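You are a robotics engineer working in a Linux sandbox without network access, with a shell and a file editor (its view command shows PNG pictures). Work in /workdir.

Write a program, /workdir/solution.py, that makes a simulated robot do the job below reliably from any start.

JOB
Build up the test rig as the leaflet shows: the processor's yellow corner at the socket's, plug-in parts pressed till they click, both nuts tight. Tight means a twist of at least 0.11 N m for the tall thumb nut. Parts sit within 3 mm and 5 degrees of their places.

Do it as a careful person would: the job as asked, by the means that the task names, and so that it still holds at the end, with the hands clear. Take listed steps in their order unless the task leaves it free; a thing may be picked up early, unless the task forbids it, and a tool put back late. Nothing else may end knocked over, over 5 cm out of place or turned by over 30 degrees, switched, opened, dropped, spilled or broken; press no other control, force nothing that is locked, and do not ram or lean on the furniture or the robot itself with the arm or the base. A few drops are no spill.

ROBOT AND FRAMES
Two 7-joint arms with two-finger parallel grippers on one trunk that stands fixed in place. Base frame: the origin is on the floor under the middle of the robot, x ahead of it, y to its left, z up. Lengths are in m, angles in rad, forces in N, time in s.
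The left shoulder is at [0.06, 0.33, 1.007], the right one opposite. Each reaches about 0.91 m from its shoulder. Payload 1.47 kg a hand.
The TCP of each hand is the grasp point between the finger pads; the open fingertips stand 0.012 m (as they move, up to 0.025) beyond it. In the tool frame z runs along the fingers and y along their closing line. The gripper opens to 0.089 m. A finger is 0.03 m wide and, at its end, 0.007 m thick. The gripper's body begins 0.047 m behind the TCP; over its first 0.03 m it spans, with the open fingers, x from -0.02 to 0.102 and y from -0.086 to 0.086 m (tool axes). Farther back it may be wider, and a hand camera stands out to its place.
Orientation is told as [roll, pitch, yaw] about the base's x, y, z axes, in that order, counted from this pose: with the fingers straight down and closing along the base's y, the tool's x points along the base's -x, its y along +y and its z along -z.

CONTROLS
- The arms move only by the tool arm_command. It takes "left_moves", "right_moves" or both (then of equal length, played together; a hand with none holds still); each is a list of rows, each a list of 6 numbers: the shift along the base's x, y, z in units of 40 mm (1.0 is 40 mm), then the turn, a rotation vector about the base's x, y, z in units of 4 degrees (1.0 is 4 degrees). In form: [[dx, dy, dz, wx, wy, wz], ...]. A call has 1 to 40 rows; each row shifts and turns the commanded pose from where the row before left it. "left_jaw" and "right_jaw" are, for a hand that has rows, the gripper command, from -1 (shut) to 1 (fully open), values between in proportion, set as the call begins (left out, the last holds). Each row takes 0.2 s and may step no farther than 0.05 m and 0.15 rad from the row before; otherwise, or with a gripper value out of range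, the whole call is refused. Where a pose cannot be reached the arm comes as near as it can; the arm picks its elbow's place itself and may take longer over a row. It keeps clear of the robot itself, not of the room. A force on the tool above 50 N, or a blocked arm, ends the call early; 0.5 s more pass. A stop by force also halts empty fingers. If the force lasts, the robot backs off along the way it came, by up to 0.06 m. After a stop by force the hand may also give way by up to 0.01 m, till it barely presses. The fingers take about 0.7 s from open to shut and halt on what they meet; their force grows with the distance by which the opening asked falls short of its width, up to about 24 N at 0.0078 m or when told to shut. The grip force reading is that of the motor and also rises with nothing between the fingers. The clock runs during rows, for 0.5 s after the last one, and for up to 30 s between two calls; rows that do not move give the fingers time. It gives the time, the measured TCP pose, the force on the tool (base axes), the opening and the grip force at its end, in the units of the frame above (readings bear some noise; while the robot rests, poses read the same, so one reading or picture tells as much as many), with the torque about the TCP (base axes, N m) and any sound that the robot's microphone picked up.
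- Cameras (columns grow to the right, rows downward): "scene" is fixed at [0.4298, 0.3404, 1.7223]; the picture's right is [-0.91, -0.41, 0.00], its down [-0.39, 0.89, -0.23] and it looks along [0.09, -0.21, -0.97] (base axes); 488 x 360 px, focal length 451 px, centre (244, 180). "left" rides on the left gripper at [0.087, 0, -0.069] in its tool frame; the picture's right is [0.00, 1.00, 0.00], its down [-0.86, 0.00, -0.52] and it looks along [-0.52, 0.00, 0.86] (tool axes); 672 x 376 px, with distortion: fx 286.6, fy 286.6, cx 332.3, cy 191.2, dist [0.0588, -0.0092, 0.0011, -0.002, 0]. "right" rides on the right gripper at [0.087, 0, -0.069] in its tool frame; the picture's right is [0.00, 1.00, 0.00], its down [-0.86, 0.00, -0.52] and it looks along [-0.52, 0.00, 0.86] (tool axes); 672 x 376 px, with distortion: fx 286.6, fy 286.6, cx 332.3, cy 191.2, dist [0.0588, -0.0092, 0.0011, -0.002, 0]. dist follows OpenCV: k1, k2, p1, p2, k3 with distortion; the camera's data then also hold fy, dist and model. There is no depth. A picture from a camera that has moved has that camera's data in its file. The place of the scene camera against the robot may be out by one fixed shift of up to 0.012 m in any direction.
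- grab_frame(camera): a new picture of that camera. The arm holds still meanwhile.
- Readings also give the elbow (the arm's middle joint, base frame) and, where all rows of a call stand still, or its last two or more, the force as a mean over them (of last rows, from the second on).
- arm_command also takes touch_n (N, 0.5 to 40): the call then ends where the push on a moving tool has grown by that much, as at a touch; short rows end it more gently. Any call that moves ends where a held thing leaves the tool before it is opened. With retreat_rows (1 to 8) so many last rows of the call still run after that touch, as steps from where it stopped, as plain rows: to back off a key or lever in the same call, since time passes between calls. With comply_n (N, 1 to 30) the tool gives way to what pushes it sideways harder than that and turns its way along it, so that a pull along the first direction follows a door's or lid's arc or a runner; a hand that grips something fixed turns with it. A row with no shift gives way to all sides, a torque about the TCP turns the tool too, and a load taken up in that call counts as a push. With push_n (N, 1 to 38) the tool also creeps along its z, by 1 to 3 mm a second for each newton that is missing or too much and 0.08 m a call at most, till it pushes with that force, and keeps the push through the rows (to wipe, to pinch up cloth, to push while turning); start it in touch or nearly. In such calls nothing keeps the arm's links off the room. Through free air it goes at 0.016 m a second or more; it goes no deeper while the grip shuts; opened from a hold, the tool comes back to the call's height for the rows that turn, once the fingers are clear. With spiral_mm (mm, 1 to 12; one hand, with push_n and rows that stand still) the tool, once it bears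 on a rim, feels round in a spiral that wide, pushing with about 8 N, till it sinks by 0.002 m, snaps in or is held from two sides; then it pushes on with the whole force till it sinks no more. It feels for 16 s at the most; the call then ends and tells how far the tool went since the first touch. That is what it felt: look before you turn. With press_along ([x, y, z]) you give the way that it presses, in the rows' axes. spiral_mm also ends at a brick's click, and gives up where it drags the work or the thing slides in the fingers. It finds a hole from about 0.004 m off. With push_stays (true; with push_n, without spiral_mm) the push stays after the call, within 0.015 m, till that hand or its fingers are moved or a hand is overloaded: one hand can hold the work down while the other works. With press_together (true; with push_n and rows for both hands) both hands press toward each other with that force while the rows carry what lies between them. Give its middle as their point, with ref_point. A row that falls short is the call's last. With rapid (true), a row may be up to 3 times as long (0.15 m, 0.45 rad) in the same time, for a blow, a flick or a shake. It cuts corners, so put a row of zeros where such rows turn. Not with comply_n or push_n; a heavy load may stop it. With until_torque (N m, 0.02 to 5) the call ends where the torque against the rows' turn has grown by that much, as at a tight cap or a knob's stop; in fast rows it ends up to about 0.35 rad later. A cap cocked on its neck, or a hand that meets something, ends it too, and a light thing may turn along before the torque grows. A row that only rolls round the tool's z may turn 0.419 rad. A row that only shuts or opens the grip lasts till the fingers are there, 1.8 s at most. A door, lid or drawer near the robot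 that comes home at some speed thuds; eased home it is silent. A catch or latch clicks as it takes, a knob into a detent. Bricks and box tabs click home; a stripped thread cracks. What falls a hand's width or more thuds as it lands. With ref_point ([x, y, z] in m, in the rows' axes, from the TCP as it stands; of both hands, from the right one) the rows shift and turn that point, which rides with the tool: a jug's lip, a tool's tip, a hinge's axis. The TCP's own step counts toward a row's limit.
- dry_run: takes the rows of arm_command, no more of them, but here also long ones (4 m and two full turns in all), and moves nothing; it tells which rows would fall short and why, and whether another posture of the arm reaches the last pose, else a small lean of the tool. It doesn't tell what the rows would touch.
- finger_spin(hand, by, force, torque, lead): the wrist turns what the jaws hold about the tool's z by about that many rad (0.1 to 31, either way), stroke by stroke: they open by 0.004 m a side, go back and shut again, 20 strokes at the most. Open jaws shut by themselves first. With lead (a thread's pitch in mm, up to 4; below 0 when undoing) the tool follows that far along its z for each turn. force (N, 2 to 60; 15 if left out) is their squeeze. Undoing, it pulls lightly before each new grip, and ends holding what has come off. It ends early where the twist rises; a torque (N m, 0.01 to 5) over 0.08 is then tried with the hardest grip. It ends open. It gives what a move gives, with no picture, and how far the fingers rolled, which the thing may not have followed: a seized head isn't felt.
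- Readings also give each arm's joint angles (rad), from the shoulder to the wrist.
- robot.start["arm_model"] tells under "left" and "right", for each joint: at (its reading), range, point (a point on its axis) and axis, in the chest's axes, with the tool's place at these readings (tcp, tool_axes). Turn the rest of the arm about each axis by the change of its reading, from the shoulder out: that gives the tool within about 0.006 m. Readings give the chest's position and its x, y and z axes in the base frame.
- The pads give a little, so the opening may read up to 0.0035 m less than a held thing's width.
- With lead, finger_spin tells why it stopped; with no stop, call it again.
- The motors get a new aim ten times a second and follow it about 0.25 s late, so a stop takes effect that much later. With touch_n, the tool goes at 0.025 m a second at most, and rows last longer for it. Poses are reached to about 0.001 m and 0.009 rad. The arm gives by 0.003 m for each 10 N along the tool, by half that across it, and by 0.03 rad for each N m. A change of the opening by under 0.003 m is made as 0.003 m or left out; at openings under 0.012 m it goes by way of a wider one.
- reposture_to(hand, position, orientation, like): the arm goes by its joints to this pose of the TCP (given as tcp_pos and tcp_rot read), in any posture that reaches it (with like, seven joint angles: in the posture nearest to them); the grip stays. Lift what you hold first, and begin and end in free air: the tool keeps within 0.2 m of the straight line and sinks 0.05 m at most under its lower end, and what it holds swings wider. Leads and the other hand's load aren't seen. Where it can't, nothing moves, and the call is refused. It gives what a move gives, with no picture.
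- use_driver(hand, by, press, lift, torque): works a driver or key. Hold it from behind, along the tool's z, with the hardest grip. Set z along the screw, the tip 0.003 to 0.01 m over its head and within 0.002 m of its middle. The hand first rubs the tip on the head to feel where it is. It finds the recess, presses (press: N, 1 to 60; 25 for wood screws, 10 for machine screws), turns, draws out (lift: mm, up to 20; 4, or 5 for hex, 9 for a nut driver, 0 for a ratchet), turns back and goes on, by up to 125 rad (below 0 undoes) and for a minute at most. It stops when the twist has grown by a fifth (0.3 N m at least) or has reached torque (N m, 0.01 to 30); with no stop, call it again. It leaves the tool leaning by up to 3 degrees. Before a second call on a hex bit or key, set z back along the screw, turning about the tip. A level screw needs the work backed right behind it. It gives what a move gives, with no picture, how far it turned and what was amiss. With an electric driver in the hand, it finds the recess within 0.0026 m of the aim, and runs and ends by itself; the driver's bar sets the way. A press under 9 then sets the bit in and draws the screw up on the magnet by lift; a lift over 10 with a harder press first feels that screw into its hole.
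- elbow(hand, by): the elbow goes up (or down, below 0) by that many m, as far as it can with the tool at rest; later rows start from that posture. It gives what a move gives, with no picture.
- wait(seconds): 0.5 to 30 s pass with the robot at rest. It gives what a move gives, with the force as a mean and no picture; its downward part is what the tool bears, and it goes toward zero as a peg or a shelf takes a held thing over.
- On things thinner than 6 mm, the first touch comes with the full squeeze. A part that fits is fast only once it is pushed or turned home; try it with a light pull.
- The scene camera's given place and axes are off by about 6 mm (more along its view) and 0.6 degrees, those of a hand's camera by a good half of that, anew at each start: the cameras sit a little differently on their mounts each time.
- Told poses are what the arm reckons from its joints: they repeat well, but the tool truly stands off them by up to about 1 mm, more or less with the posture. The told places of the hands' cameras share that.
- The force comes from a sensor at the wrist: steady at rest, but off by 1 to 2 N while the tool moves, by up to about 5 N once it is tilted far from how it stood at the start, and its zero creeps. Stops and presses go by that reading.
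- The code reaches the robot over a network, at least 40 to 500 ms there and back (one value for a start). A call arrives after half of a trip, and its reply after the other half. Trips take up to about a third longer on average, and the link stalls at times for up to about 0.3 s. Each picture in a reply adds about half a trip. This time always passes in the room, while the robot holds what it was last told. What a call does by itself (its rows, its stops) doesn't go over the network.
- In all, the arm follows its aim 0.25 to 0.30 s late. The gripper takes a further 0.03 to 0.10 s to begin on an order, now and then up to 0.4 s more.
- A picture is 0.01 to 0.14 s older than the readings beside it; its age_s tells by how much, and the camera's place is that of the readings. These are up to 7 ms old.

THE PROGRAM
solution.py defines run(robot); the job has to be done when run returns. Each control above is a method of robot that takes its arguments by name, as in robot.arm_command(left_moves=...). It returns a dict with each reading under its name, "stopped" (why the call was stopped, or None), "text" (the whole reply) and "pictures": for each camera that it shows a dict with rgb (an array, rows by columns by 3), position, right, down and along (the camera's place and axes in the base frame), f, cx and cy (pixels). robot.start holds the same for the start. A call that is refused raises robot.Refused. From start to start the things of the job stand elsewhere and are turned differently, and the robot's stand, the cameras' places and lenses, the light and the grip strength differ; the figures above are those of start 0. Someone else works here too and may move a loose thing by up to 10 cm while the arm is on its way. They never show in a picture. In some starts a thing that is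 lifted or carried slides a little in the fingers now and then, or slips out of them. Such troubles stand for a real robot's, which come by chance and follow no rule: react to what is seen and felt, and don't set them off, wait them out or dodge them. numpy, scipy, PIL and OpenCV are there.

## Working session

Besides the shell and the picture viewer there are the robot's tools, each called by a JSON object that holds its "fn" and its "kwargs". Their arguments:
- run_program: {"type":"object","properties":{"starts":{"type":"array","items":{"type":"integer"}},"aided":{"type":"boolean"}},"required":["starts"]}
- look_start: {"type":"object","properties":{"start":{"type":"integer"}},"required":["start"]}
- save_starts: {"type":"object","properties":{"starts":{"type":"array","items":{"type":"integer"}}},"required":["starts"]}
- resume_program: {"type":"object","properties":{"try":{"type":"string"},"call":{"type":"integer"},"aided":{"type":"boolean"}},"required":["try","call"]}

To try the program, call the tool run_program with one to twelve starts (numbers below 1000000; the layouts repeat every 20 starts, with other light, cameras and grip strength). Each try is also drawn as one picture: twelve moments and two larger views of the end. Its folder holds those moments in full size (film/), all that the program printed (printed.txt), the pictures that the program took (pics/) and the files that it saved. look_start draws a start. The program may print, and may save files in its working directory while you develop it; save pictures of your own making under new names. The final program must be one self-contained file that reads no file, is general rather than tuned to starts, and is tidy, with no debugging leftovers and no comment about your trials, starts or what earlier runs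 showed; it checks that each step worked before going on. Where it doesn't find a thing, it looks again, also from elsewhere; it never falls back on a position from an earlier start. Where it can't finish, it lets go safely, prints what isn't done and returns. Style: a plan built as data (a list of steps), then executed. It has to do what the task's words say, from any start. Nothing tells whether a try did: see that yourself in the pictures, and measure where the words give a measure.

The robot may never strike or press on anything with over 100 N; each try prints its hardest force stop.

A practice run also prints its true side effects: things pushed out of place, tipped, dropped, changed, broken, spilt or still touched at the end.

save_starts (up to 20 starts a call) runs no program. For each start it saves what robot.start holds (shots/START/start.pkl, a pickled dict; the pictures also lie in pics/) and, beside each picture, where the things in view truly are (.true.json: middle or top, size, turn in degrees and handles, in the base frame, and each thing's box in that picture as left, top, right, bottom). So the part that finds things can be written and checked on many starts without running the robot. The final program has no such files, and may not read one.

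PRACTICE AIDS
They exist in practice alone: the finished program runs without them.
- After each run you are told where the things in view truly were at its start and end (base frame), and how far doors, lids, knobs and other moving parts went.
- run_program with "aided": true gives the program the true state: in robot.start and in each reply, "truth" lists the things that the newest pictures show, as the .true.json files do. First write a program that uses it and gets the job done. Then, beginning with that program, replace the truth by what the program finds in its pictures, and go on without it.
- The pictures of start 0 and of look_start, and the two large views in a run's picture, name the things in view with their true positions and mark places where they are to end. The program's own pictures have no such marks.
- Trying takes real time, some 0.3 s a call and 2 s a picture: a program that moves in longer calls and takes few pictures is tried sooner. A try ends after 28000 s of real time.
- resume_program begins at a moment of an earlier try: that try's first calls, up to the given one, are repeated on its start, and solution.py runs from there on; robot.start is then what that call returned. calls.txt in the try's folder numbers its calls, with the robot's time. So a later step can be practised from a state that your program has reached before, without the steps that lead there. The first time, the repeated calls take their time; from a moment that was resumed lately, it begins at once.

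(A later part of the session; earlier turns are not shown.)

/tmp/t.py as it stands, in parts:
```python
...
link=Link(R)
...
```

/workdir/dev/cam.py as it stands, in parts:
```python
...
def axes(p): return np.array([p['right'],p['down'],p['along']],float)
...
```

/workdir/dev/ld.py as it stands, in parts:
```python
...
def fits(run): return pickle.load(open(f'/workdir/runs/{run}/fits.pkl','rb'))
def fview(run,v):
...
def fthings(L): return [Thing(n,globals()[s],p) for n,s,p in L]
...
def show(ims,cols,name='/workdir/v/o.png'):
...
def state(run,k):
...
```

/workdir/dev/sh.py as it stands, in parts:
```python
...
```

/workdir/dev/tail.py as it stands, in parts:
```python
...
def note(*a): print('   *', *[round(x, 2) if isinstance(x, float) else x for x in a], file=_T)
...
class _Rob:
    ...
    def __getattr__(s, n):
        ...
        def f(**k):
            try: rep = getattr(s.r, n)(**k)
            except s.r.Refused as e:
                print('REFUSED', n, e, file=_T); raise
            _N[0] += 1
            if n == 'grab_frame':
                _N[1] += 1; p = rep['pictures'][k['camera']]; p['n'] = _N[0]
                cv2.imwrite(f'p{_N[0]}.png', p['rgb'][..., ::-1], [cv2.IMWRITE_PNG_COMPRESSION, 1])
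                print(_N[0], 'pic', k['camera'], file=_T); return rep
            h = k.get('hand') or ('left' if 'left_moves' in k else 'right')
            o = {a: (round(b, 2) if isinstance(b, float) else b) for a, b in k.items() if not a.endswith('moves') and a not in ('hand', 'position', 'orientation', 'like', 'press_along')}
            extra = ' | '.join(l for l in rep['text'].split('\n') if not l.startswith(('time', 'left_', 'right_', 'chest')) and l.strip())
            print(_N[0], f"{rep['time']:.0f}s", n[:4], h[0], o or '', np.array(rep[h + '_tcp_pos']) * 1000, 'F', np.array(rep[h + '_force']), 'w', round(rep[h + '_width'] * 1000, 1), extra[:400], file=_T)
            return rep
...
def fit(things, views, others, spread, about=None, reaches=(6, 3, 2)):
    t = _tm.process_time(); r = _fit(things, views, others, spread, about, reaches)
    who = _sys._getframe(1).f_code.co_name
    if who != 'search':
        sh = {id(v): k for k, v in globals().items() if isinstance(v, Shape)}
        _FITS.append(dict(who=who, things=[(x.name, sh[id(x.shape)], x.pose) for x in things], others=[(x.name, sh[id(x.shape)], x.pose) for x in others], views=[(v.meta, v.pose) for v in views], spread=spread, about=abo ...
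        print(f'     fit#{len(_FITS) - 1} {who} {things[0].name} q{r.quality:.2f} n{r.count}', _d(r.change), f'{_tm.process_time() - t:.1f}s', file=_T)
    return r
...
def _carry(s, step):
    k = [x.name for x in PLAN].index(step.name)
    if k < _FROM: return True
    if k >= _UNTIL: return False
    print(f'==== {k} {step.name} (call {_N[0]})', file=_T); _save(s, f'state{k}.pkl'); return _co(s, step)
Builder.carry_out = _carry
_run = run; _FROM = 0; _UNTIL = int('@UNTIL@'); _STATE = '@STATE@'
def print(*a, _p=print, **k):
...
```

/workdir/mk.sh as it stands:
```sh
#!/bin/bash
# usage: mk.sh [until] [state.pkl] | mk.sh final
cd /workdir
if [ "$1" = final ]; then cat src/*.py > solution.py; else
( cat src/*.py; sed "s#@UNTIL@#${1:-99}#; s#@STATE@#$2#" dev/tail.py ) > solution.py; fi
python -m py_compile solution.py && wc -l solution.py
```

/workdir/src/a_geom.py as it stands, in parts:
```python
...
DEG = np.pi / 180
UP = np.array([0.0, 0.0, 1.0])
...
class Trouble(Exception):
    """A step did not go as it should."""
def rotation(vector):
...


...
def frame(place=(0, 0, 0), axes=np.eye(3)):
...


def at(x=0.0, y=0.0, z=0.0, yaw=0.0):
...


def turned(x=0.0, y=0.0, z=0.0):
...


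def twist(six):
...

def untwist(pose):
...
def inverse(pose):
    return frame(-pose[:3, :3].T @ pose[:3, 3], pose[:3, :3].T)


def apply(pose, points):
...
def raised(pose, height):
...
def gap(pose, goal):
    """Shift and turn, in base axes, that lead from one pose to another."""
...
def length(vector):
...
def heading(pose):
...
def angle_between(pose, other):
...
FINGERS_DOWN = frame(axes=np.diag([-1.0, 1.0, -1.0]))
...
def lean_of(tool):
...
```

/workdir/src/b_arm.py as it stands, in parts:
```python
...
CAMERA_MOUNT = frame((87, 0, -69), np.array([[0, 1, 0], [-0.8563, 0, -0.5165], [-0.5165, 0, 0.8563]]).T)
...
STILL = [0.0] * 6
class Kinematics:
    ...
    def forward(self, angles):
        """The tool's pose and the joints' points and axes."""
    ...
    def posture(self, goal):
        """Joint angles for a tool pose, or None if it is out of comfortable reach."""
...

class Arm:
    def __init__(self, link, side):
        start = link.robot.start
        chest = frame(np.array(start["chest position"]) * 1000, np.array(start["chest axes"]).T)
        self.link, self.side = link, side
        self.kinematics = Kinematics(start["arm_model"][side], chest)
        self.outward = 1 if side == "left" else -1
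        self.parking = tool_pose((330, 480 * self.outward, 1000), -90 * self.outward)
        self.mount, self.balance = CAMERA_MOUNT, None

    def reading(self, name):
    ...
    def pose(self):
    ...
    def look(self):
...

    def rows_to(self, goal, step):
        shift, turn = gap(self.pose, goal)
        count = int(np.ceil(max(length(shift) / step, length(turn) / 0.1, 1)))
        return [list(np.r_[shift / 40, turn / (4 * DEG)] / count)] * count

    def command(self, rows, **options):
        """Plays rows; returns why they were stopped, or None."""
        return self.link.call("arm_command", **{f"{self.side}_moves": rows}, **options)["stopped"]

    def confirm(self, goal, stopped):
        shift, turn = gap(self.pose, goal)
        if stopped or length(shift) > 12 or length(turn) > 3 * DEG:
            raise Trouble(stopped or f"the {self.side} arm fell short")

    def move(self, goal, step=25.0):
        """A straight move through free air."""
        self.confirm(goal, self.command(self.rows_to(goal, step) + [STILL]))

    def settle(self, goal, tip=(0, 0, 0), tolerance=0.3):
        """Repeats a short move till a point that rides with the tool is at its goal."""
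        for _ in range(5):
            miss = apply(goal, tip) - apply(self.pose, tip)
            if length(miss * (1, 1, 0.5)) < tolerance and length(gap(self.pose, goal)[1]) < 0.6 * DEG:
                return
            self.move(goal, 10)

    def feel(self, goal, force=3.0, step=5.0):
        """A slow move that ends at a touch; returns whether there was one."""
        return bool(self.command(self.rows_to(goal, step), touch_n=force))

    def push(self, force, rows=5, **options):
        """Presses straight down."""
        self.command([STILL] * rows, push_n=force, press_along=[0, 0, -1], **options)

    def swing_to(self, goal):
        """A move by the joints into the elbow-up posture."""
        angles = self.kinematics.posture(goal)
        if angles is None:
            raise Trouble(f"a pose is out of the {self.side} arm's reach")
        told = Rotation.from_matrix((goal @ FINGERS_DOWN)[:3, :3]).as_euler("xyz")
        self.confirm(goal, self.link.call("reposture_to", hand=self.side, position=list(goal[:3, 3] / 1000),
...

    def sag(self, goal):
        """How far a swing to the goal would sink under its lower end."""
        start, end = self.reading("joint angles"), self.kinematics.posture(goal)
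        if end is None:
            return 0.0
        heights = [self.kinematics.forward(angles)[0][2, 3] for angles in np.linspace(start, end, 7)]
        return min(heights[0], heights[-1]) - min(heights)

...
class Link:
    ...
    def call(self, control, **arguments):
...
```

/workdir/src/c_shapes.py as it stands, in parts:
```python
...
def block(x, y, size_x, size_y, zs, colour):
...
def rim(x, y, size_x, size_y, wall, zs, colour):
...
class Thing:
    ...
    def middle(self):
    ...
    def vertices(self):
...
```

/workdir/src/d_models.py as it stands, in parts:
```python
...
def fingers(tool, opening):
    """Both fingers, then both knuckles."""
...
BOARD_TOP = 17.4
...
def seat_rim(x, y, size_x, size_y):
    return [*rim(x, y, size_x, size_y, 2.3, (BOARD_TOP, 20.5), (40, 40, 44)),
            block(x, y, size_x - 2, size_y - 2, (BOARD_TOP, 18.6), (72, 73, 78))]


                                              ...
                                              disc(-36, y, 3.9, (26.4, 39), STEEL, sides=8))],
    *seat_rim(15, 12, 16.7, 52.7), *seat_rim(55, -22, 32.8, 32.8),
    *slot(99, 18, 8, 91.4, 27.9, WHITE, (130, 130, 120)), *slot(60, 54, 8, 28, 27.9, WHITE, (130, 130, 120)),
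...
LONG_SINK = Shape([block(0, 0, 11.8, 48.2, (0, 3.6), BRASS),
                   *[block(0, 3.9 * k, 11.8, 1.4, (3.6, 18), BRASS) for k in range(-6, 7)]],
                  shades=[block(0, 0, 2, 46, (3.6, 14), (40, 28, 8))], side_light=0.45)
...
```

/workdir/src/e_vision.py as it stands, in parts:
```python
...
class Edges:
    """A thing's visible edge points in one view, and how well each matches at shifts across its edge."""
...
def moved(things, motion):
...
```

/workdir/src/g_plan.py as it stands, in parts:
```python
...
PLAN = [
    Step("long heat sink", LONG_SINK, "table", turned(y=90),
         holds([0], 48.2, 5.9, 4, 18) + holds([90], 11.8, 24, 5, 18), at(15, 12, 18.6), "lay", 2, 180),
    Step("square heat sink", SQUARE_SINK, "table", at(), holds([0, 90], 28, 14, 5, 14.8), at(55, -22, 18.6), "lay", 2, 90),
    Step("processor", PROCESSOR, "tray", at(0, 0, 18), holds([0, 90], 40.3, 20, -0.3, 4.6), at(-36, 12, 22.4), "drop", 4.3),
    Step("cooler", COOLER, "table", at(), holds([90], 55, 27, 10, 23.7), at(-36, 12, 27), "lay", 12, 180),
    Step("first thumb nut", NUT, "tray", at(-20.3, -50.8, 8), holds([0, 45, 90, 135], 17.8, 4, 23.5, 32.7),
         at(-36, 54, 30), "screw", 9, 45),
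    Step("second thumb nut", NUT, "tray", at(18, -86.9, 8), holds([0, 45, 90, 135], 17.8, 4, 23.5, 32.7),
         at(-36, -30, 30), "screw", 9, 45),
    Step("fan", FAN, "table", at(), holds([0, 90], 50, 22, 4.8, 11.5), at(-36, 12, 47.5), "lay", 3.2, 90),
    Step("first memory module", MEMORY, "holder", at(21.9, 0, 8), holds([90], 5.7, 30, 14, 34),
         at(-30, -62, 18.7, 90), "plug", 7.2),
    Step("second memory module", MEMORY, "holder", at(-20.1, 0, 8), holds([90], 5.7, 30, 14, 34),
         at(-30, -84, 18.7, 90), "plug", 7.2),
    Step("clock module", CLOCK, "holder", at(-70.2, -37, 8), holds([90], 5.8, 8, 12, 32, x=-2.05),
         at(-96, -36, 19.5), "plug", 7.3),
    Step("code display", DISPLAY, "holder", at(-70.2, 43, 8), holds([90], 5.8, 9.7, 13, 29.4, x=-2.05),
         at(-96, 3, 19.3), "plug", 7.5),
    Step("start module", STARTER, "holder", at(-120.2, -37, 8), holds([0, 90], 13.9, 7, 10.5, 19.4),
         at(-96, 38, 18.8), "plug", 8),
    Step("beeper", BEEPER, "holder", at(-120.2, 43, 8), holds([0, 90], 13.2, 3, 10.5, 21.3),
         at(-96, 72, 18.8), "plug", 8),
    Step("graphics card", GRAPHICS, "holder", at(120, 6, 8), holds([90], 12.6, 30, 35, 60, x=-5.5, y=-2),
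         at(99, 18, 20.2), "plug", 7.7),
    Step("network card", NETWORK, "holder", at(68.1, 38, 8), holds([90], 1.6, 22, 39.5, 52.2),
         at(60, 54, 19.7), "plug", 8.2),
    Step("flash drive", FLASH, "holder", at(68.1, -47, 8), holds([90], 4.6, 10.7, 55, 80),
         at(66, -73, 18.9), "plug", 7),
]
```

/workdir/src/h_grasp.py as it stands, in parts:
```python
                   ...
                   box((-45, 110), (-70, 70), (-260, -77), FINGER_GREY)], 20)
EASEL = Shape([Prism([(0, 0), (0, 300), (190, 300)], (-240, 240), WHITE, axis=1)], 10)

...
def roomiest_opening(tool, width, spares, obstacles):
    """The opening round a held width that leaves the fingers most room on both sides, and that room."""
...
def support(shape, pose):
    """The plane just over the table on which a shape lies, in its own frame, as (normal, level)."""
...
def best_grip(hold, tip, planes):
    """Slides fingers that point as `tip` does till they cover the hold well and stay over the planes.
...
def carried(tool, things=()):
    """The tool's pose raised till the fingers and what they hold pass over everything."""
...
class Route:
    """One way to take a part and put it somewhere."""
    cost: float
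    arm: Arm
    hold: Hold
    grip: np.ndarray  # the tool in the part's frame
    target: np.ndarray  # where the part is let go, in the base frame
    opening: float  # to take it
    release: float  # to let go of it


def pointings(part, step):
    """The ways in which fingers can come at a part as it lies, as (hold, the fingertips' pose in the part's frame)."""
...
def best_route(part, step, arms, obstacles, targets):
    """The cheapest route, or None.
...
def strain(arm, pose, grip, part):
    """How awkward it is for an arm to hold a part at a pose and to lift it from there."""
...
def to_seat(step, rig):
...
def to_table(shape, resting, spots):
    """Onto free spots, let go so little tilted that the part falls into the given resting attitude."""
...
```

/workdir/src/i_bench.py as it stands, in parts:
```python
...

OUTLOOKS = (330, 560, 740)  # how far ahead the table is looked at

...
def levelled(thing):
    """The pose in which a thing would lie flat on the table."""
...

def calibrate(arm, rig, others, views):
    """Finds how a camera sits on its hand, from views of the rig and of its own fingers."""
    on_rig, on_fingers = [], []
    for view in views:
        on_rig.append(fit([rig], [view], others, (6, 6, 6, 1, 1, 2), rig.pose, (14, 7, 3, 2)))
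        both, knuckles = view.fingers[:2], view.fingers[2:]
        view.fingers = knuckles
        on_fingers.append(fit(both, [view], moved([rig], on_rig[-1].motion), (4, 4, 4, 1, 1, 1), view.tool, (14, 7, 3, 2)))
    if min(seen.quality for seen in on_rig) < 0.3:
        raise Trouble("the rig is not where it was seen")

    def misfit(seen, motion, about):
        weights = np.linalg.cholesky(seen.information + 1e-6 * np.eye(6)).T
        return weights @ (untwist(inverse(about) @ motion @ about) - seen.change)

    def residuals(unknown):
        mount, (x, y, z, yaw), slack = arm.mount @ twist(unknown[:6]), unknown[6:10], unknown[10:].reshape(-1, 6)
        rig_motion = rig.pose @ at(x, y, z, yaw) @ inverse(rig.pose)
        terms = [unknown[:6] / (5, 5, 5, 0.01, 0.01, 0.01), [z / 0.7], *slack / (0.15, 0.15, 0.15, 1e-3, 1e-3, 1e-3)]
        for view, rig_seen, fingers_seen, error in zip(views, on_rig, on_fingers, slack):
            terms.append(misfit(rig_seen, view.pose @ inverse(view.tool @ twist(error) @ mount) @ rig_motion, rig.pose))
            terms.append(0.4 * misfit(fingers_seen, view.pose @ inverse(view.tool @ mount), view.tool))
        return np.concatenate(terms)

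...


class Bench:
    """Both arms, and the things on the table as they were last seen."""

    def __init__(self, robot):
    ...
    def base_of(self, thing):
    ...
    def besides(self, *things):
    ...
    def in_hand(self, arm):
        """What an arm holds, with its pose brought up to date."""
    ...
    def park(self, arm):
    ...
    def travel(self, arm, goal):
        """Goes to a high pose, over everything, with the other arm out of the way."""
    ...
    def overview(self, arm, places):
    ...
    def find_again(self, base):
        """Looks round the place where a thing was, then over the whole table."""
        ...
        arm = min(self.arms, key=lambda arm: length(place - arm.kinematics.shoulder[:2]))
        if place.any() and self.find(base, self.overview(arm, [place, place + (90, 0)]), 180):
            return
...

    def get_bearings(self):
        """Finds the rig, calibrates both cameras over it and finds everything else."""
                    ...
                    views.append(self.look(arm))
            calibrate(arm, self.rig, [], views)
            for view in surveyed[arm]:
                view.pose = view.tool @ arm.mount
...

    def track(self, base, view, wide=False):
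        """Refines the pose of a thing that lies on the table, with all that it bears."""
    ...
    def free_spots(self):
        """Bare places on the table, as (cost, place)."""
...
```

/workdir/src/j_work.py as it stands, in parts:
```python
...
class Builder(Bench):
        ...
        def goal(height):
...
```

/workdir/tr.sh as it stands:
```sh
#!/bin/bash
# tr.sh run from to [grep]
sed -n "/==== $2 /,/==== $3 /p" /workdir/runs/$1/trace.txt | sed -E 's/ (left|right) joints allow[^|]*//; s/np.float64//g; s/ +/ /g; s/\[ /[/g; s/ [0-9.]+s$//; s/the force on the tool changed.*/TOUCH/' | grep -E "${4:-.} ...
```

View /workdir/v/o.png

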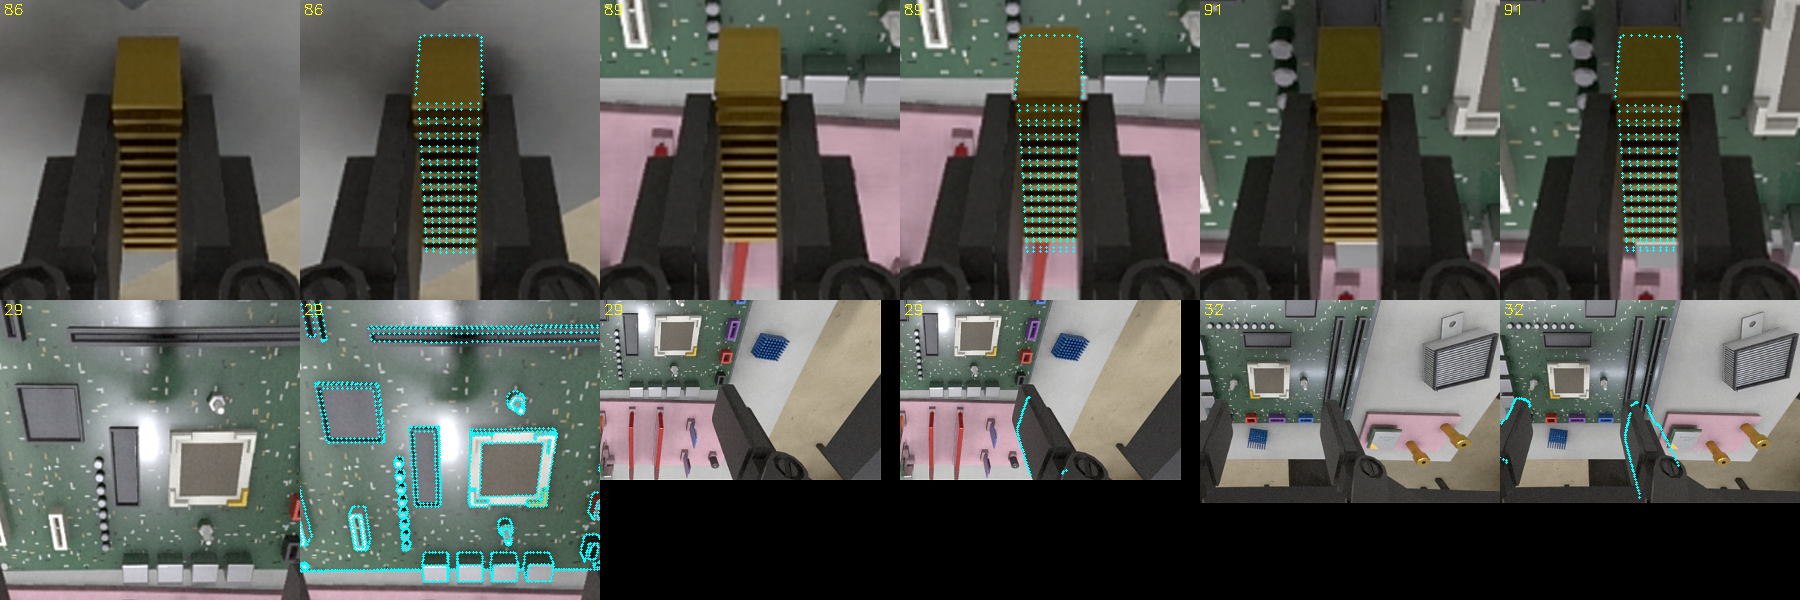

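```bash
cd /workdir/dev; python - <<'E'
from ld import *
run='007_start5';F=fits(run);ref=moved(fthings(F[47]['things']),F[47]['motion'])[0];v0=fview(run,F[47]['views'][0]);rel=inverse(v0.tool)@ref.pose
for k in (47,49,52):
  v=fview(run,F[k]['views'][0]);O=fthings(F[k]['others'])
  for dz in(0,2,4):
   for sp in((0.2,.1,1.5,.1,3,.1),(1.5,.1,1.5,.1,3,.1)):
    t=Thing('l',LONG_SINK,raised(v.tool@rel,-dz));base=v.tool@rel;ab=frame(t.middle,v.tool[:3,:3])
    r=fit([t],[v],O,sp,ab,(3,2,2));a0=frame(apply(base,LONG_SINK.middle),v.tool[:3,:3])
    d=untwist(inverse(a0)@r.motion@t.pose@inverse(base)@a0);print(k,dz,round(r.quality,2),d*[1,1,1,57,57,57],end='   ')
   print()
print(lean_of(v.tool))
E
```

```text
47 0 0.91 [-0.12 -0.07  0.12  0.03 -0.04 -0.05]   47 0 0.91 [-0.68 -0.07  0.67  0.03 -0.3  -0.05]   
47 2 0.74 [ 0.39 -0.08  2.79  0.01 -1.5  -0.05]   47 2 0.74 [ 1.51 -0.08  1.68  0.01 -0.99 -0.05]   
47 4 0.74 [ 0.7  -0.09  2.49  0.01 -1.36 -0.05]   47 4 0.74 [ 0.85 -0.09  2.33  0.01 -1.29 -0.05]   
49 0 0.84 [ 0.01 -0.17 -0.09 -0.    0.95 -0.07]   49 0 0.85 [ 0.21 -0.16 -0.28 -0.    1.04 -0.07]   
49 2 0.91 [ 0.28 -0.17  2.7  -0.01 -0.67 -0.07]   49 2 0.92 [-0.07 -0.17  3.06 -0.01 -0.83 -0.08]   
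49 4 0.91 [ 0.56 -0.17  2.42 -0.01 -0.54 -0.08]   49 4 0.92 [-0.2  -0.17  3.19 -0.01 -0.89 -0.07]   
52 0 0.84 [ 0.04 -0.2  -0.12 -0.    1.   -0.09]   52 0 0.84 [ 0.67 -0.19 -0.73 -0.    1.27 -0.09]   
52 2 0.96 [ 0.37 -0.21  2.62 -0.01 -0.58 -0.09]   52 2 0.96 [ 0.4  -0.21  2.59 -0.01 -0.56 -0.09]   
52 4 0.64 [ 0.74 -0.21  4.18 -0.02  3.75 -0.08]   52 4 0.65 [-0.04 -0.22  4.99 -0.02  3.46 -0.09]   
-10.599739928991418
```

```bash
cd /workdir; ./tr.sh 007_start5 7 99 'fit|touch_n' 110 | tail -22; ./tr.sh 007_start11 0 1 '.' 150 | tail -9; cd dev; python - <<'E'
from ld import *
b=state('007_start0',0);st=PLAN[0];p=b.parts[st.name];obs=[*b.besides(p),b.easel]
for hold,tip in pointings(p,st):
    if hold.width<20: continue
    grip,area=best_grip(hold,tip,[support(p.shape,p.pose)])
    t=p.pose@grip
    if lean_of(t)%10<1 or lean_of(t)%10>9: print(round(lean_of(t)),round(heading(t@FINGERS_DOWN)),round(area),[round(strain(a,p.pose,grip,p),1) for a in b.arms],roomiest_opening(t,hold.width,(7,4,2.5),obs))
E
```

```text
 fit#169 track holder q0.87 n3265 [0.21 0.91 -3.06 -0.1 0.04 0.1 ]
 fit#170 sight first memory module q0.98 n424 [0.63 0.98 0.05 0.72 0.09 -0.02]
 fit#171 track holder q0.77 n2796 [0.49 -0.15 -1.95 -0.1 0.01 0.01]
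 fit#172 sight first memory module q0.97 n271 [0.31 0.62 0.06 0.21 -0.42 -0.01]
 fit#173 track holder q0.74 n2786 [0. 0.09 -1.38 -0.18 -0.13 -0. ]
 fit#174 sight first memory module q0.97 n271 [0.18 0.17 0.05 -0.06 -0.39 -0.05]
301 874s arm_ l {'touch_n': 3.0} [608.9 179.4 785.4] F [0. -0.1 0.2] w 20.1
 fit#175 check_held first memory module q0.96 n136 [0.13 -0.18 -0.24 -0.05 -0.21 -0.28]
 fit#176 check_held first memory module q0.94 n144 [0.94 -0.17 -1.26 0.09 0.59 -0.39]
 fit#177 check_held first memory module q0.88 n137 [-0.01 -0.1 -0.01 -0.03 -0. -0.08]
 fit#178 check_held first memory module q0.86 n135 [-0.45 -0.19 0.52 -0.07 -0.45 -0.08]
 fit#179 track rig q0.80 n1522 [-1.63 1.14 -1.09 -0. -0.07 0.52]
 fit#180 check_held first memory module q0.91 n135 [0.12 -0. -0.02 -0. -0.08 -0.03]
 fit#181 check_held first memory module q0.91 n137 [0.25 0.06 -0.15 0.01 0. -0.11]
 fit#182 track rig q0.69 n553 [-1.42 1.4 -2.51 0.24 -0.05 -0.08]
 fit#183 track rig q0.47 n333 [-0.21 0.04 -1.88 -0.13 0.26 0.13]
313 894s arm_ l {'touch_n': 3} [513.8 -94.8 803.1] F [0.1 0.1 1.2] w 6.3| stopped in row 5 (left hand): TOUCH
82 pic right
 fit#41 check_held long heat sink q0.86 n322 [0.02 0.06 0.01 0.01 0.11 -0.01]
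 fit#42 check_held long heat sink q0.86 n309 [0.2 0.07 0.08 0. 2.14 -0.05]
83 151s arm_ r [558.8 -33.4 877.9] F [-0.3 -0.7 0. ] w 47.9
REFUSED reposture_to it found no way there; nothing moved
!!!! long heat sink: reposture_to was refused: it found no way there; nothing moved
!!!! not done: long heat sink
84 154s repo r [329.8 -479.7 1000.3] F [0.1 -0.8 0. ] w 47.9 
!!!! cpu 43
-20 28 109 [inf, inf] (62.2, 6.0)
-10 28 119 [inf, inf] (62.2, np.float64(-4.86517944384866))
0 28 134 [inf, inf] (62.2, np.float64(-15.077929259975349))
10 28 119 [inf, inf] (62.2, np.float64(-24.084703367464954))
20 28 109 [inf, inf] (62.2, np.float64(-36.30134087848728))
30 28 103 [inf, inf] (62.2, np.float64(-45.78290983047964))
40 28 98 [inf, inf] (62.2, np.float64(-52.79857291448286))
50 28 98 [inf, inf] (62.2, np.float64(-59.54107353022971))
-20 -152 109 [inf, inf] (62.2, np.float64(-90.17487805750363))
-10 -152 119 [inf, inf] (62.2, np.float64(-80.54480348902848))
0 -152 134 [inf, inf] (62.2, np.float64(-72.40908075208142))
10 -152 119 [inf, inf] (62.2, np.float64(-63.624733152891906))
20 -152 109 [inf, np.float64(0.1)] (62.2, np.float64(-52.89970763475583))
30 -152 103 [inf, np.float64(0.1)] (62.2, np.float64(-38.04693191186311))
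40 -152 98 [np.float64(0.4), np.float64(0.1)] (62.2, np.float64(-21.846284929000262))
50 -152 98 [np.float64(0.3), inf] (62.2, np.float64(-2.384106624318747))
```

```bash
cd /workdir/dev; python - <<'E'
from ld import *
run='007_start5';F=fits(run);out=[]
for k in (179,182,183):
    f=F[k];v=fview(run,f['views'][0]);T=moved(fthings(f['things']),f['motion']);O=fthings(f['others'])
    im=(255*np.clip(v.image/255,0,1)**.7).astype(np.uint8)
    for t in T:
        e=Edges(v,t,[o for o in (*T,*O) if o is not t],2)
        if len(e.points):
            for x in e.pixels: im[int(round(x[1])),int(round(x[0]))]=(0,255,255)
    out.append(im)
show(out,2)
E
```

```text
(no output)
```

View /workdir/v/o.png

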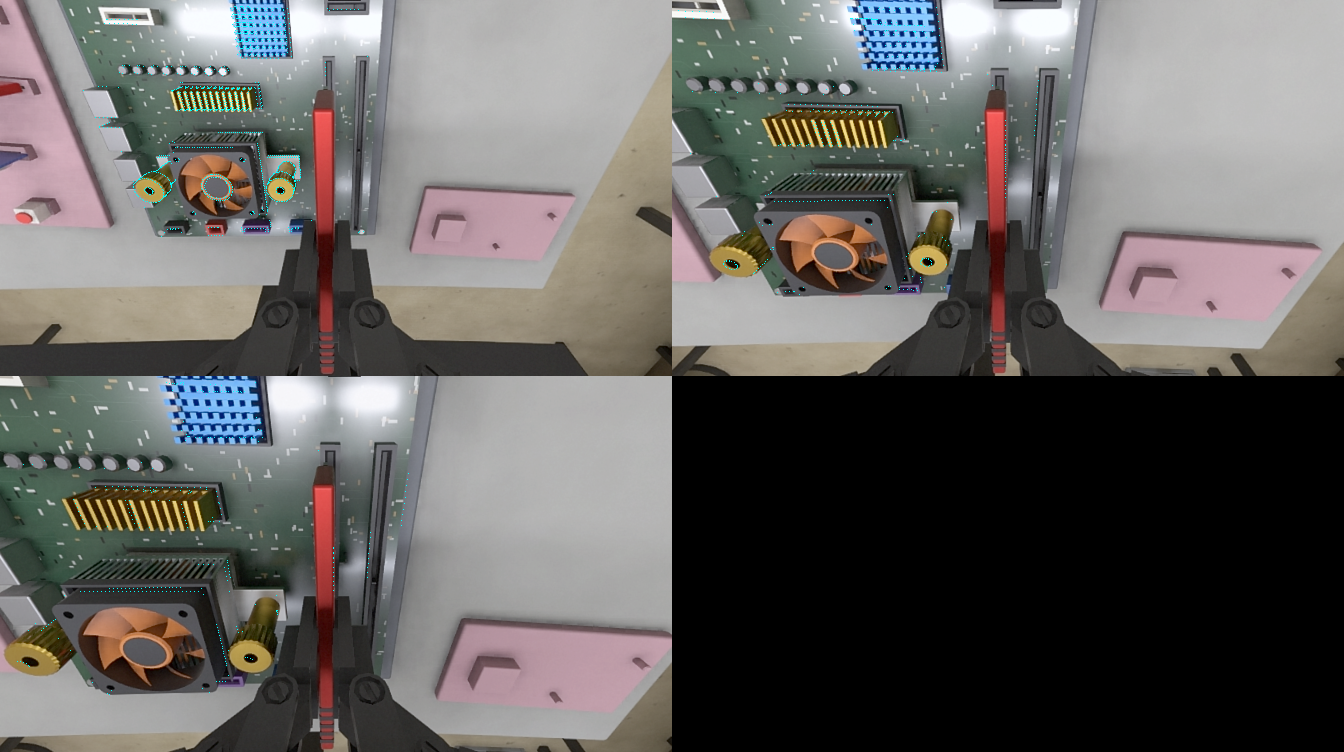

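```bash
cd /workdir && cat > dev/ed.py <<'E'
def sub(f,*pairs):
    f='/workdir/'+f;s=open(f).read()
    for a,b in zip(pairs[::2],pairs[1::2]):
        assert s.count(a)==1,(f,s.count(a),a);s=s.replace(a,b)
    open(f,'w').write(s)
def between(f,a,b,new):
    f='/workdir/'+f;s=open(f).read();i=s.index(a);j=s.index(b,i+1) if b else len(s)
    open(f,'w').write(s[:i]+new+s[j:])
E
cd dev && python - <<'E'
from ed import *
sub('src/a_geom.py','    return frame(-pose[:3, :3].T @ pose[:3, 3], pose[:3, :3].T)','    return np.linalg.inv(pose)')
sub('src/h_grasp.py','[(0, 0), (0, 300), (190, 300)]','[(0, 0), (190, 300), (0, 300)]')
sub('src/d_models.py','''    return [*rim(x, y, size_x, size_y, 2.3, (BOARD_TOP, 20.5), (40, 40, 44)),
            block(x, y, size_x - 2, size_y - 2, (BOARD_TOP, 18.6), (72, 73, 78))]''','''    return [*rim(x, y, size_x, size_y, 1.5, (BOARD_TOP, 22.3), (66, 66, 70)),
            block(x, y, size_x - 3, size_y - 3, (BOARD_TOP, 19.6), (80, 81, 86))]''','seat_rim(15, 12, 16.7, 52.7), *seat_rim(55, -22, 32.8, 32.8)','seat_rim(15, 12, 16.9, 53), *seat_rim(55, -22, 33.2, 33.2)')
sub('src/g_plan.py','at(15, 12, 18.6), "lay", 2,','at(15, 12, 20.5), "lay", 2.3,','at(55, -22, 18.6), "lay", 2,','at(55, -22, 20.5), "lay", 2.3,','40.3, 20, -0.3, 4.6','40.3, 20, -0.6, 4.6','"drop", 4.3','"drop", 5',
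'at(-36, 12, 27), "lay", 12','at(-36, 12, 27.4), "lay", 11.6','at(-36, 54, 30), "screw", 9','at(-36, 54, 30.6), "screw", 8.4','at(-36, -30, 30), "screw", 9','at(-36, -30, 30.6), "screw", 8.4','at(-36, 12, 47.5), "lay", 3.2','at(-36, 12, 48), "lay", 3.1',
'at(-30, -62, 18.7, 90), "plug", 7.2','at(-30, -62, 20.9, 90), "plug", 5','at(-30, -84, 18.7, 90), "plug", 7.2','at(-30, -84, 20.9, 90), "plug", 5',
'at(-96, -36, 19.5), "plug", 7.3','at(-96, -36, 20.8), "plug", 6','at(-96, 3, 19.3), "plug", 7.5','at(-96, 3, 20.8), "plug", 6','at(-96, 38, 18.8), "plug", 8','at(-96, 38, 20.8), "plug", 6','at(-96, 72, 18.8), "plug", 8','at(-96, 72, 20.8), "plug", 6',
'at(99, 18, 20.2), "plug", 7.7','at(99, 18, 21), "plug", 6.9','at(60, 54, 19.7), "plug", 8.2','at(60, 54, 21), "plug", 6.9','at(66, -73, 18.9), "plug", 7','at(66, -73, 20.9), "plug", 5')
between('src/b_arm.py','    def rows_to(','    def sag(','''    def rows_to(self, goal, step):
        """Rows from the motors' aim, which is reckoned from earlier rows and drawn toward the readings."""
        shift, turn = gap(self.aim, self.pose)
        pull = 0.3 if length(shift) < 2.5 and length(turn) < DEG else 1
        return rows_between(frame(self.aim[:3, 3] + pull * shift, rotation(pull * turn) @ self.aim[:3, :3]), goal, step)

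    def command(self, rows, **options):
        """Plays rows; returns why they were stopped, or None."""
        return self.link.call("arm_command", **{f"{self.side}_moves": rows}, **options)["stopped"]

    def is_at(self, goal):
        return length(gap(self.pose, goal)[0]) < 4 and angle_between(self.pose, goal) < 2

    def move(self, goal, step=25.0):
        """A straight move through free air."""
        for _ in range(2):
            stopped = self.command(self.rows_to(goal, step) + [STILL])
            self.aim = self.pose if stopped else goal
            if stopped:
                raise Trouble(stopped)
            if self.is_at(goal):
                return
        raise Trouble(f"the {self.side} arm fell short")

    def settle(self, goal, tip):
        """Repeats a short move till a point that rides with the tool is over its goal."""
        for _ in range(4):
            if length((apply(goal, tip) - apply(self.pose, tip)) * (1, 1, 0.3)) < 0.45:
                return
            self.move(goal, 10)

    def feel(self, goal, force=3.0, step=5.0):
        """A slow move down that ends at a touch; returns how far it stayed over the goal."""
        stopped = self.command(self.rows_to(goal, step), touch_n=force)
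        short = self.pose[2, 3] - goal[2, 3]
        self.aim = raised(goal, short if stopped else 0)
        return short

    def push(self, force, rows=8, **options):
        """Presses down, aiming a little at the shoulder because the arm gives outward."""
        inward = (self.kinematics.shoulder - self.pose[:3, 3]) * (1, 1, 0)
        way = 0.25 * inward / length(inward) - UP
        self.command([STILL] * rows, push_n=force, press_along=list(way / length(way)), **options)
        self.aim = self.pose

    def swing_to(self, goal):
        """A move by the joints into the elbow-up posture, or by rows along that way."""
        angles = self.kinematics.posture(goal)
        if angles is None:
            raise Trouble(f"a pose is out of the {self.side} arm's reach")
        told = Rotation.from_matrix((goal @ FINGERS_DOWN)[:3, :3]).as_euler("xyz")
        try:
            stopped = self.link.call("reposture_to", hand=self.side, position=list(goal[:3, 3] / 1000),
                                     orientation=list(told), like=list(angles))["stopped"]
        except Trouble:
            way = [self.kinematics.forward(between)[0] for between in np.linspace(self.reading("joint angles"), angles, 4)]
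            for pose in way[1:-1]:
                self.move(raised(pose, max(0, goal[2, 3] - pose[2, 3])))
            stopped = None
        self.aim = self.pose
        if stopped:
            raise Trouble(stopped)
        if not self.is_at(goal):
            self.move(goal)

''')
sub('src/b_arm.py','        self.mount, self.balance = CAMERA_MOUNT, None\n','        self.mount, self.balance, self.aim = CAMERA_MOUNT, None, self.pose\n',
'class Arm:','''def rows_between(pose, goal, step):
    shift, turn = gap(pose, goal)
    count = int(np.ceil(max(length(shift) / step, length(turn) / 0.12, 1)))
    return [list(np.r_[shift / 40, turn / (4 * DEG)] / count)] * count


class Arm:''')
between('src/i_bench.py','def calibrate(','class Bench','''def calibrate(arm, rig, views, with_fingers):
    """Finds how a camera sits on its hand, from views of the rig and, once that is roughly known, of its fingers."""
    reaches = (3, 2) if with_fingers else (16, 8, 4, 2)
    on_rig, on_fingers = [], []
    for view in views:
        view.pose, whole_hand = view.tool @ arm.mount, view.fingers
        on_rig.append(fit([rig], [view], [], (6, 6, 6, 1, 1, 2), rig.pose, reaches))
        view.fingers = whole_hand[2:]
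        on_fingers.append(fit(whole_hand[:2], [view], [rig], (2, 2, 2, 0.3, 0.3, 0.3), view.tool, (5, 3, 2)))
        view.fingers = whole_hand
    if min(seen.quality for seen in on_rig) < 0.5:
        raise Trouble("the rig is not where it was seen")

    def misfit(seen, motion, about):
        weights = np.linalg.cholesky(seen.information + 1e-6 * np.eye(6)).T
        return weights @ (untwist(inverse(about) @ motion @ about) - seen.change)

    def residuals(unknown):
        mount, (x, y, z, yaw), slack = arm.mount @ twist(unknown[:6]), unknown[6:10], unknown[10:].reshape(-1, 6)
        rig_motion = rig.pose @ at(x, y, z, yaw) @ inverse(rig.pose)
        terms = [unknown[:6] / (5, 5, 5, 0.01, 0.01, 0.01), [z / 0.5], *slack / (0.15, 0.15, 0.15, 1e-3, 1e-3, 1e-3)]
        for view, rig_seen, fingers_seen, error in zip(views, on_rig, on_fingers, slack):
            terms.append(misfit(rig_seen, view.pose @ inverse(view.tool @ twist(error) @ mount) @ rig_motion, rig.pose))
            if with_fingers:
                terms.append(np.arcsinh(0.3 * misfit(fingers_seen, view.pose @ inverse(view.tool @ mount), view.tool)))
        return np.concatenate(terms)

    unknown = least_squares(residuals, np.zeros(10 + 6 * len(views)), x_scale="jac").x
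    arm.mount = arm.mount @ twist(unknown[:6])
    rig.pose = rig.pose @ at(*unknown[6:8], 0, unknown[9])


''')
sub('src/i_bench.py','            calibrate(arm, self.rig, [], views)\n','            for with_fingers in (False, True):\n                calibrate(arm, self.rig, views, with_fingers)\n','(330, 560, 740)','(200, 450, 700)','[place, place + (90, 0)]','[place - (80, 0), place + (40, 0)]')
E
python - <<'E'
from ld import *
for s in(0,2,5,11):
  run=f'007_start{s}';F=fits(run);b=state(run,0)
  for a,ks in zip(b.arms[::-1],((0,2,4),(6,8,10))):
    vs=[fview(run,F[k]['views'][0]) for k in ks];rig=fthings(F[ks[0]]['things'])[0];a.mount=CAMERA_MOUNT
    for w in(False,True,True):
        calibrate(a,rig,vs,w);print(untwist(inverse(CAMERA_MOUNT)@a.mount)*[1,1,1,57,57,57],end=' ')
    print(rig.pose[:2,3])
E
```

```text
[-1.55 -0.04  3.26  0.05  0.2   0.14] [-1.78  0.36  2.9   0.09  0.26  0.11] [-1.85  0.34  2.94  0.09  0.28  0.08] [565.76 115.45]
[ 2.6   2.15 -7.7  -0.22  0.14  0.03] [ 2.54  2.1  -7.5  -0.21  0.16 -0.01] [ 2.56  2.1  -7.51 -0.2   0.15  0.  ] [564.8  115.06]
[ 1.34 -0.12  2.12 -0.24 -0.07 -0.07] [ 1.57 -0.22  2.42 -0.22 -0.14  0.02] [ 1.65 -0.21  2.42 -0.22 -0.17  0.05] [459.19  66.31]
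[-1.93  0.53  0.78  0.04  0.22  0.16] [-2.04  0.26  1.32  0.04  0.25  0.14] [-2.06  0.27  1.31  0.04  0.26  0.13] [458.34  66.77]
[-0.71 -1.65 -0.57 -0.2   0.16  0.11] [-0.44 -1.18 -1.02 -0.16  0.09  0.24] [-0.3  -1.16 -1.01 -0.16  0.04  0.29] [546.98 -32.33]
[ 2.62  1.96 -7.39  0.28 -0.03 -0.07] [ 2.64  2.16 -7.3   0.33 -0.03 -0.1 ] [ 2.63  2.17 -7.3   0.33 -0.02 -0.11] [546.39 -32.2 ]
[ 1.94 -0.54 -6.36 -0.05  0.15  0.05] [ 2.   -0.54 -6.33 -0.05  0.12  0.12] [ 2.05 -0.54 -6.34 -0.05  0.1   0.14] [380.42 -30.35]
[ 3.61 -0.68  1.2  -0.3   0.27  0.08] [ 3.72 -0.63  1.14 -0.3   0.22  0.19] [ 3.78 -0.63  1.14 -0.3   0.2   0.21] [380.67 -29.86]
```

```bash
cd /workdir && cat > src/j_work.py <<'E'
# ---------------------------------------------------------------- the work

ATTEMPTS = 8
NUT_TORQUE = 0.15  # N m
NUT_PITCH = 0.7
PLUG_FORCES = (12, 20, 28, 36)


class Builder(Bench):
    def route_for(self, step):
        """A route to the seat if there is one, else to a place on the table from which there may be one."""
        part = self.parts[step.name]
        obstacles = [*self.besides(part), self.easel]
        route = best_route(part, step, self.arms, obstacles, to_seat(step, self.rig))
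        if route:
            route.seat = frame(step.seat[:3, 3], (inverse(self.rig.pose) @ route.target)[:3, :3])
            return route
        spots = self.free_spots()
        for resting in (at(), frame(axes=levelled(part)[:3, :3])):
            route = best_route(part, step, self.arms, obstacles, to_table(part.shape, resting, spots))
            if route:
                return route
        raise Trouble(f"there is no way to take the {part.name}")

    # ------------------------------------------------------------ taking

    def sight(self, part, arm, wide=False):
        """Refines the pose of a part that is about to be taken."""
        view = self.look(arm)
        self.track(self.base_of(part), view, wide)
        if part.on is not None:
            seen = fit([part], [view], self.besides(part), (0.7, 0.7, 0.05, 0.05, 0.05, 1), reaches=(4, 2))
            if seen.quality < 0.3:
                part.lost = True
                raise Trouble(f"the {part.name} is not in its place")
            seen.move([part])
        elif part.pose[2, 2] < 0.9:
            turn = at(*part.middle) @ turned(z=180) @ at(*-part.middle)
            as_is, about = [fit(moved([part], motion), [view], self.besides(part), (2, 2, 0.3, 0.01, 0.01, 3), reaches=(4, 2))
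                            for motion in (np.eye(4), turn)]
            if about.quality > as_is.quality + 0.03:
                part.pose = about.motion @ turn @ part.pose

    def take(self, part, route):
        arm, planned = route.arm, Thing(part.name, part.shape, part.pose)
        self.travel(arm, carried(part.pose @ route.grip))
        arm.grip(route.opening)
        over = part.vertices[:, 2].max() - fingers(part.pose @ route.grip, 20)[0].vertices[:, 2].min()
        for room in (15, 4):
            self.sight(part, arm, wide=True)
            if length(part.middle - planned.middle) > 8 or angle_between(part.pose, planned.pose) > 12:
                raise Trouble(f"the {part.name} lies otherwise than planned")
            arm.move(raised(part.pose @ route.grip, over + room))
        self.sight(part, arm)
        if arm.feel(part.pose @ route.grip) > 2.5:
            raise Trouble(f"the fingers met something on the way to the {part.name}")
        arm.grip(0)
        off = untwist(inverse(arm.pose) @ part.pose @ route.grip)
        part.pose = arm.pose @ twist(off * (1, 0, 1, 0, 1, 0)) @ inverse(route.grip)
        seen = self.fit_held(part, self.look(arm), (0.7, 0.1, 0.2, 0.1, 0.7, 0.1))
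        if not self.grips(route) or seen.quality < 0.3:
            arm.grip(route.opening)
            raise Trouble(f"the fingers did not close on the {part.name} as planned")
        seen.move([part])
        part.on, part.in_tool = arm, inverse(arm.pose) @ part.pose

    @staticmethod
    def grips(route):
        return max(0.5, route.hold.width - 4) < route.arm.opening < route.hold.width + 2

    def fit_held(self, part, view, spread, slide=0.0):
        """Fits a held part, starting from a slide downward. The spreads count along the tool's level axes."""
        about = at(*part.middle, yaw=heading(view.tool @ turned(z=90)) - 90)
        seen = fit(moved([part], at(z=-slide)), [view], self.besides(part), spread, raised(about, -slide), (4, 2))
        seen.motion = seen.motion @ at(z=-slide)
        return seen

    def check_held(self, part, view):
        """Follows a part that has slid in the fingers."""
        still = self.fit_held(part, view, (0.1, 0.05, 0.1, 0.05, 0.1, 0.05))
        slid = max((self.fit_held(part, view, (0.2, 0.1, 1.2, 0.1, 2, 0.1), slide) for slide in (0, 2, 4, 6.5, 9)),
                   key=lambda seen: seen.quality)
        if max(still.quality, slid.quality) < 0.3:
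            raise Trouble(f"the {part.name} has slipped")
        note("held", still.quality, slid.quality, apply(slid.motion, part.middle) - part.middle, angle_between(slid.motion, np.eye(4)))
        if slid.quality > still.quality + 0.03:
            slid.move([part])
            part.in_tool = inverse(view.tool) @ part.pose

    # ------------------------------------------------------------ putting

    def bring(self, part, target):
        self.travel(part.on, carried(target @ inverse(part.in_tool), [Thing(part.name, part.shape, target)]))

    def let_go(self, part, route, base):
        arm = part.on
        self.in_hand(arm)
        arm.grip(route.release)
        part.on = base
        arm.move(raised(arm.pose, 45), 15)

    def set_down(self, part, route):
        arm = part.on
        self.bring(part, route.target)
        self.check_held(part, self.look(arm))
        goal = route.target @ inverse(part.in_tool)
        arm.move(raised(goal, 25))
        if arm.feel(raised(goal, 4)) > 8:
            raise Trouble("the place on the table is not free")
        arm.feel(raised(goal, -4), 2, 1)
        self.let_go(part, route, None)
        part.pose = levelled(part)

    def install(self, step, part, route):
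        arm = part.on

        def goal(height):
            return self.rig.pose @ raised(route.seat, height) @ inverse(part.in_tool)

        def height():
            return arm.pose[2, 3] - goal(0)[2, 3]

        self.bring(part, self.rig.pose @ route.seat)
        for room in (20, 5, 2):
            view = self.look(arm)
            self.check_held(part, view)
            self.track(self.rig, view, wide=room > 2)
            arm.move(goal(step.lead_in + room))
        arm.settle(goal(step.lead_in + 2), part.in_tool[:3, 3])
        note("aimed", untwist(inverse(self.rig.pose @ route.seat) @ arm.pose @ part.in_tool)[:3])
        arm.feel(goal(-3), 2.5, 1.5)
        note("touch", height(), arm.reading("force"))
        if step.fixing != "drop" and height() > step.lead_in - 1.5:
            arm.push(8, spiral_mm=3)
            note("spiral", height())
        if step.fixing == "screw":
            self.tighten(arm)
            note("tight", height())
        elif step.fixing == "plug" or TEST_LAY and step.fixing == "lay":
            for force in PLUG_FORCES if step.fixing == "plug" else (12, 22):
                arm.push(force)
                note("push", force, height())
                if "snap" in self.link.reply["text"]:
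                    break
            arm.push(1.5, 5)
            note("eased", height())
        self.let_go(part, route, self.rig)
        part.pose = self.rig.pose @ route.seat
        view = self.look(arm)
        self.track(self.rig, view)
        seen = fit([part], [view], self.besides(part), (0.7, 0.7, 1.5, 2, 2, 2), reaches=(6, 3, 2))
        if seen.quality < 0.3:
            raise Trouble(f"the {part.name} is not in its seat")

    def tighten(self, arm):
        for _ in range(5):
            stopped = self.link.call("finger_spin", hand=arm.side, by=31, force=15, torque=NUT_TORQUE, lead=NUT_PITCH)["stopped"]
            arm.aim = arm.pose
            if stopped:
                return
        raise Trouble("the nut does not come tight")

    def carry_out(self, step):
        part, route = self.parts[step.name], None
        for _ in range(ATTEMPTS):
            try:
                for base in (self.rig, self.base_of(part)):
                    if base.lost:
                        self.find_again(base)
                if not isinstance(part.on, Arm):
                    route = self.route_for(step)
                    self.take(part, route)
                if route.seat is not None:
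                    self.install(step, part, route)
                    return True
                self.set_down(part, route)
            except Trouble as trouble:
                print(f"{step.name}: {trouble}")
                if isinstance(part.on, Arm) and not self.grips(route):
                    self.in_hand(part.on)
                    print("DROPPED", part.middle)
                    self.overview(part.on, [part.middle[:2] - (80, 0), part.middle[:2] + (40, 0)])
                    part.on, part.lost = None, True
                    return False
                if part.on is self.rig or part.lost and part.on:
                    return False
        return False


def run(robot):
    builder = Builder(robot)
    builder.get_bearings()
    for step in PLAN:
        if not builder.carry_out(step):
            print("not done:", step.name)
    for arm in builder.arms:
        builder.park(arm)
E
cd dev && python - <<'E'
from ed import *
sub('src/h_grasp.py','    release: float  # to let go of it\n',"    release: float  # to let go of it\n    seat: np.ndarray = None  # the part's seat in the rig's frame, if the route leads there\n")
sub('dev/tail.py',"_run = run;","TEST_LAY = True\n_run = run;",
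"if not l.startswith(('time', 'left_', 'right_', 'chest')) and l.strip())","if not l.startswith(('time', 'left_', 'right_', 'chest', 'left joints', 'right joints')) and l.strip())",
"print(_N[0], 'pic', k['camera'], file=_T); return rep","""print(_N[0], 'pic', k['camera'], *[(t['centre'], t.get('yaw')) for t in rep.get('truth', []) if _B[0] and _B[0] in t['name']], file=_T); return rep""",
"    print(f'==== {k}","    _B[0] = dict(processor='test processor', cooler='processor cooler').get(step.name, step.name.replace('first ', '').replace('second ', ''))\n    print(f'==== {k}",
"        print(f'     fit#{len(_FITS) - 1}","        if who != 'fit_held' or spread[0] > 0.5: print(f'     fit#{len(_FITS) - 1}")
E
cd .. && ./mk.sh
```

```text
1506 solution.py
```

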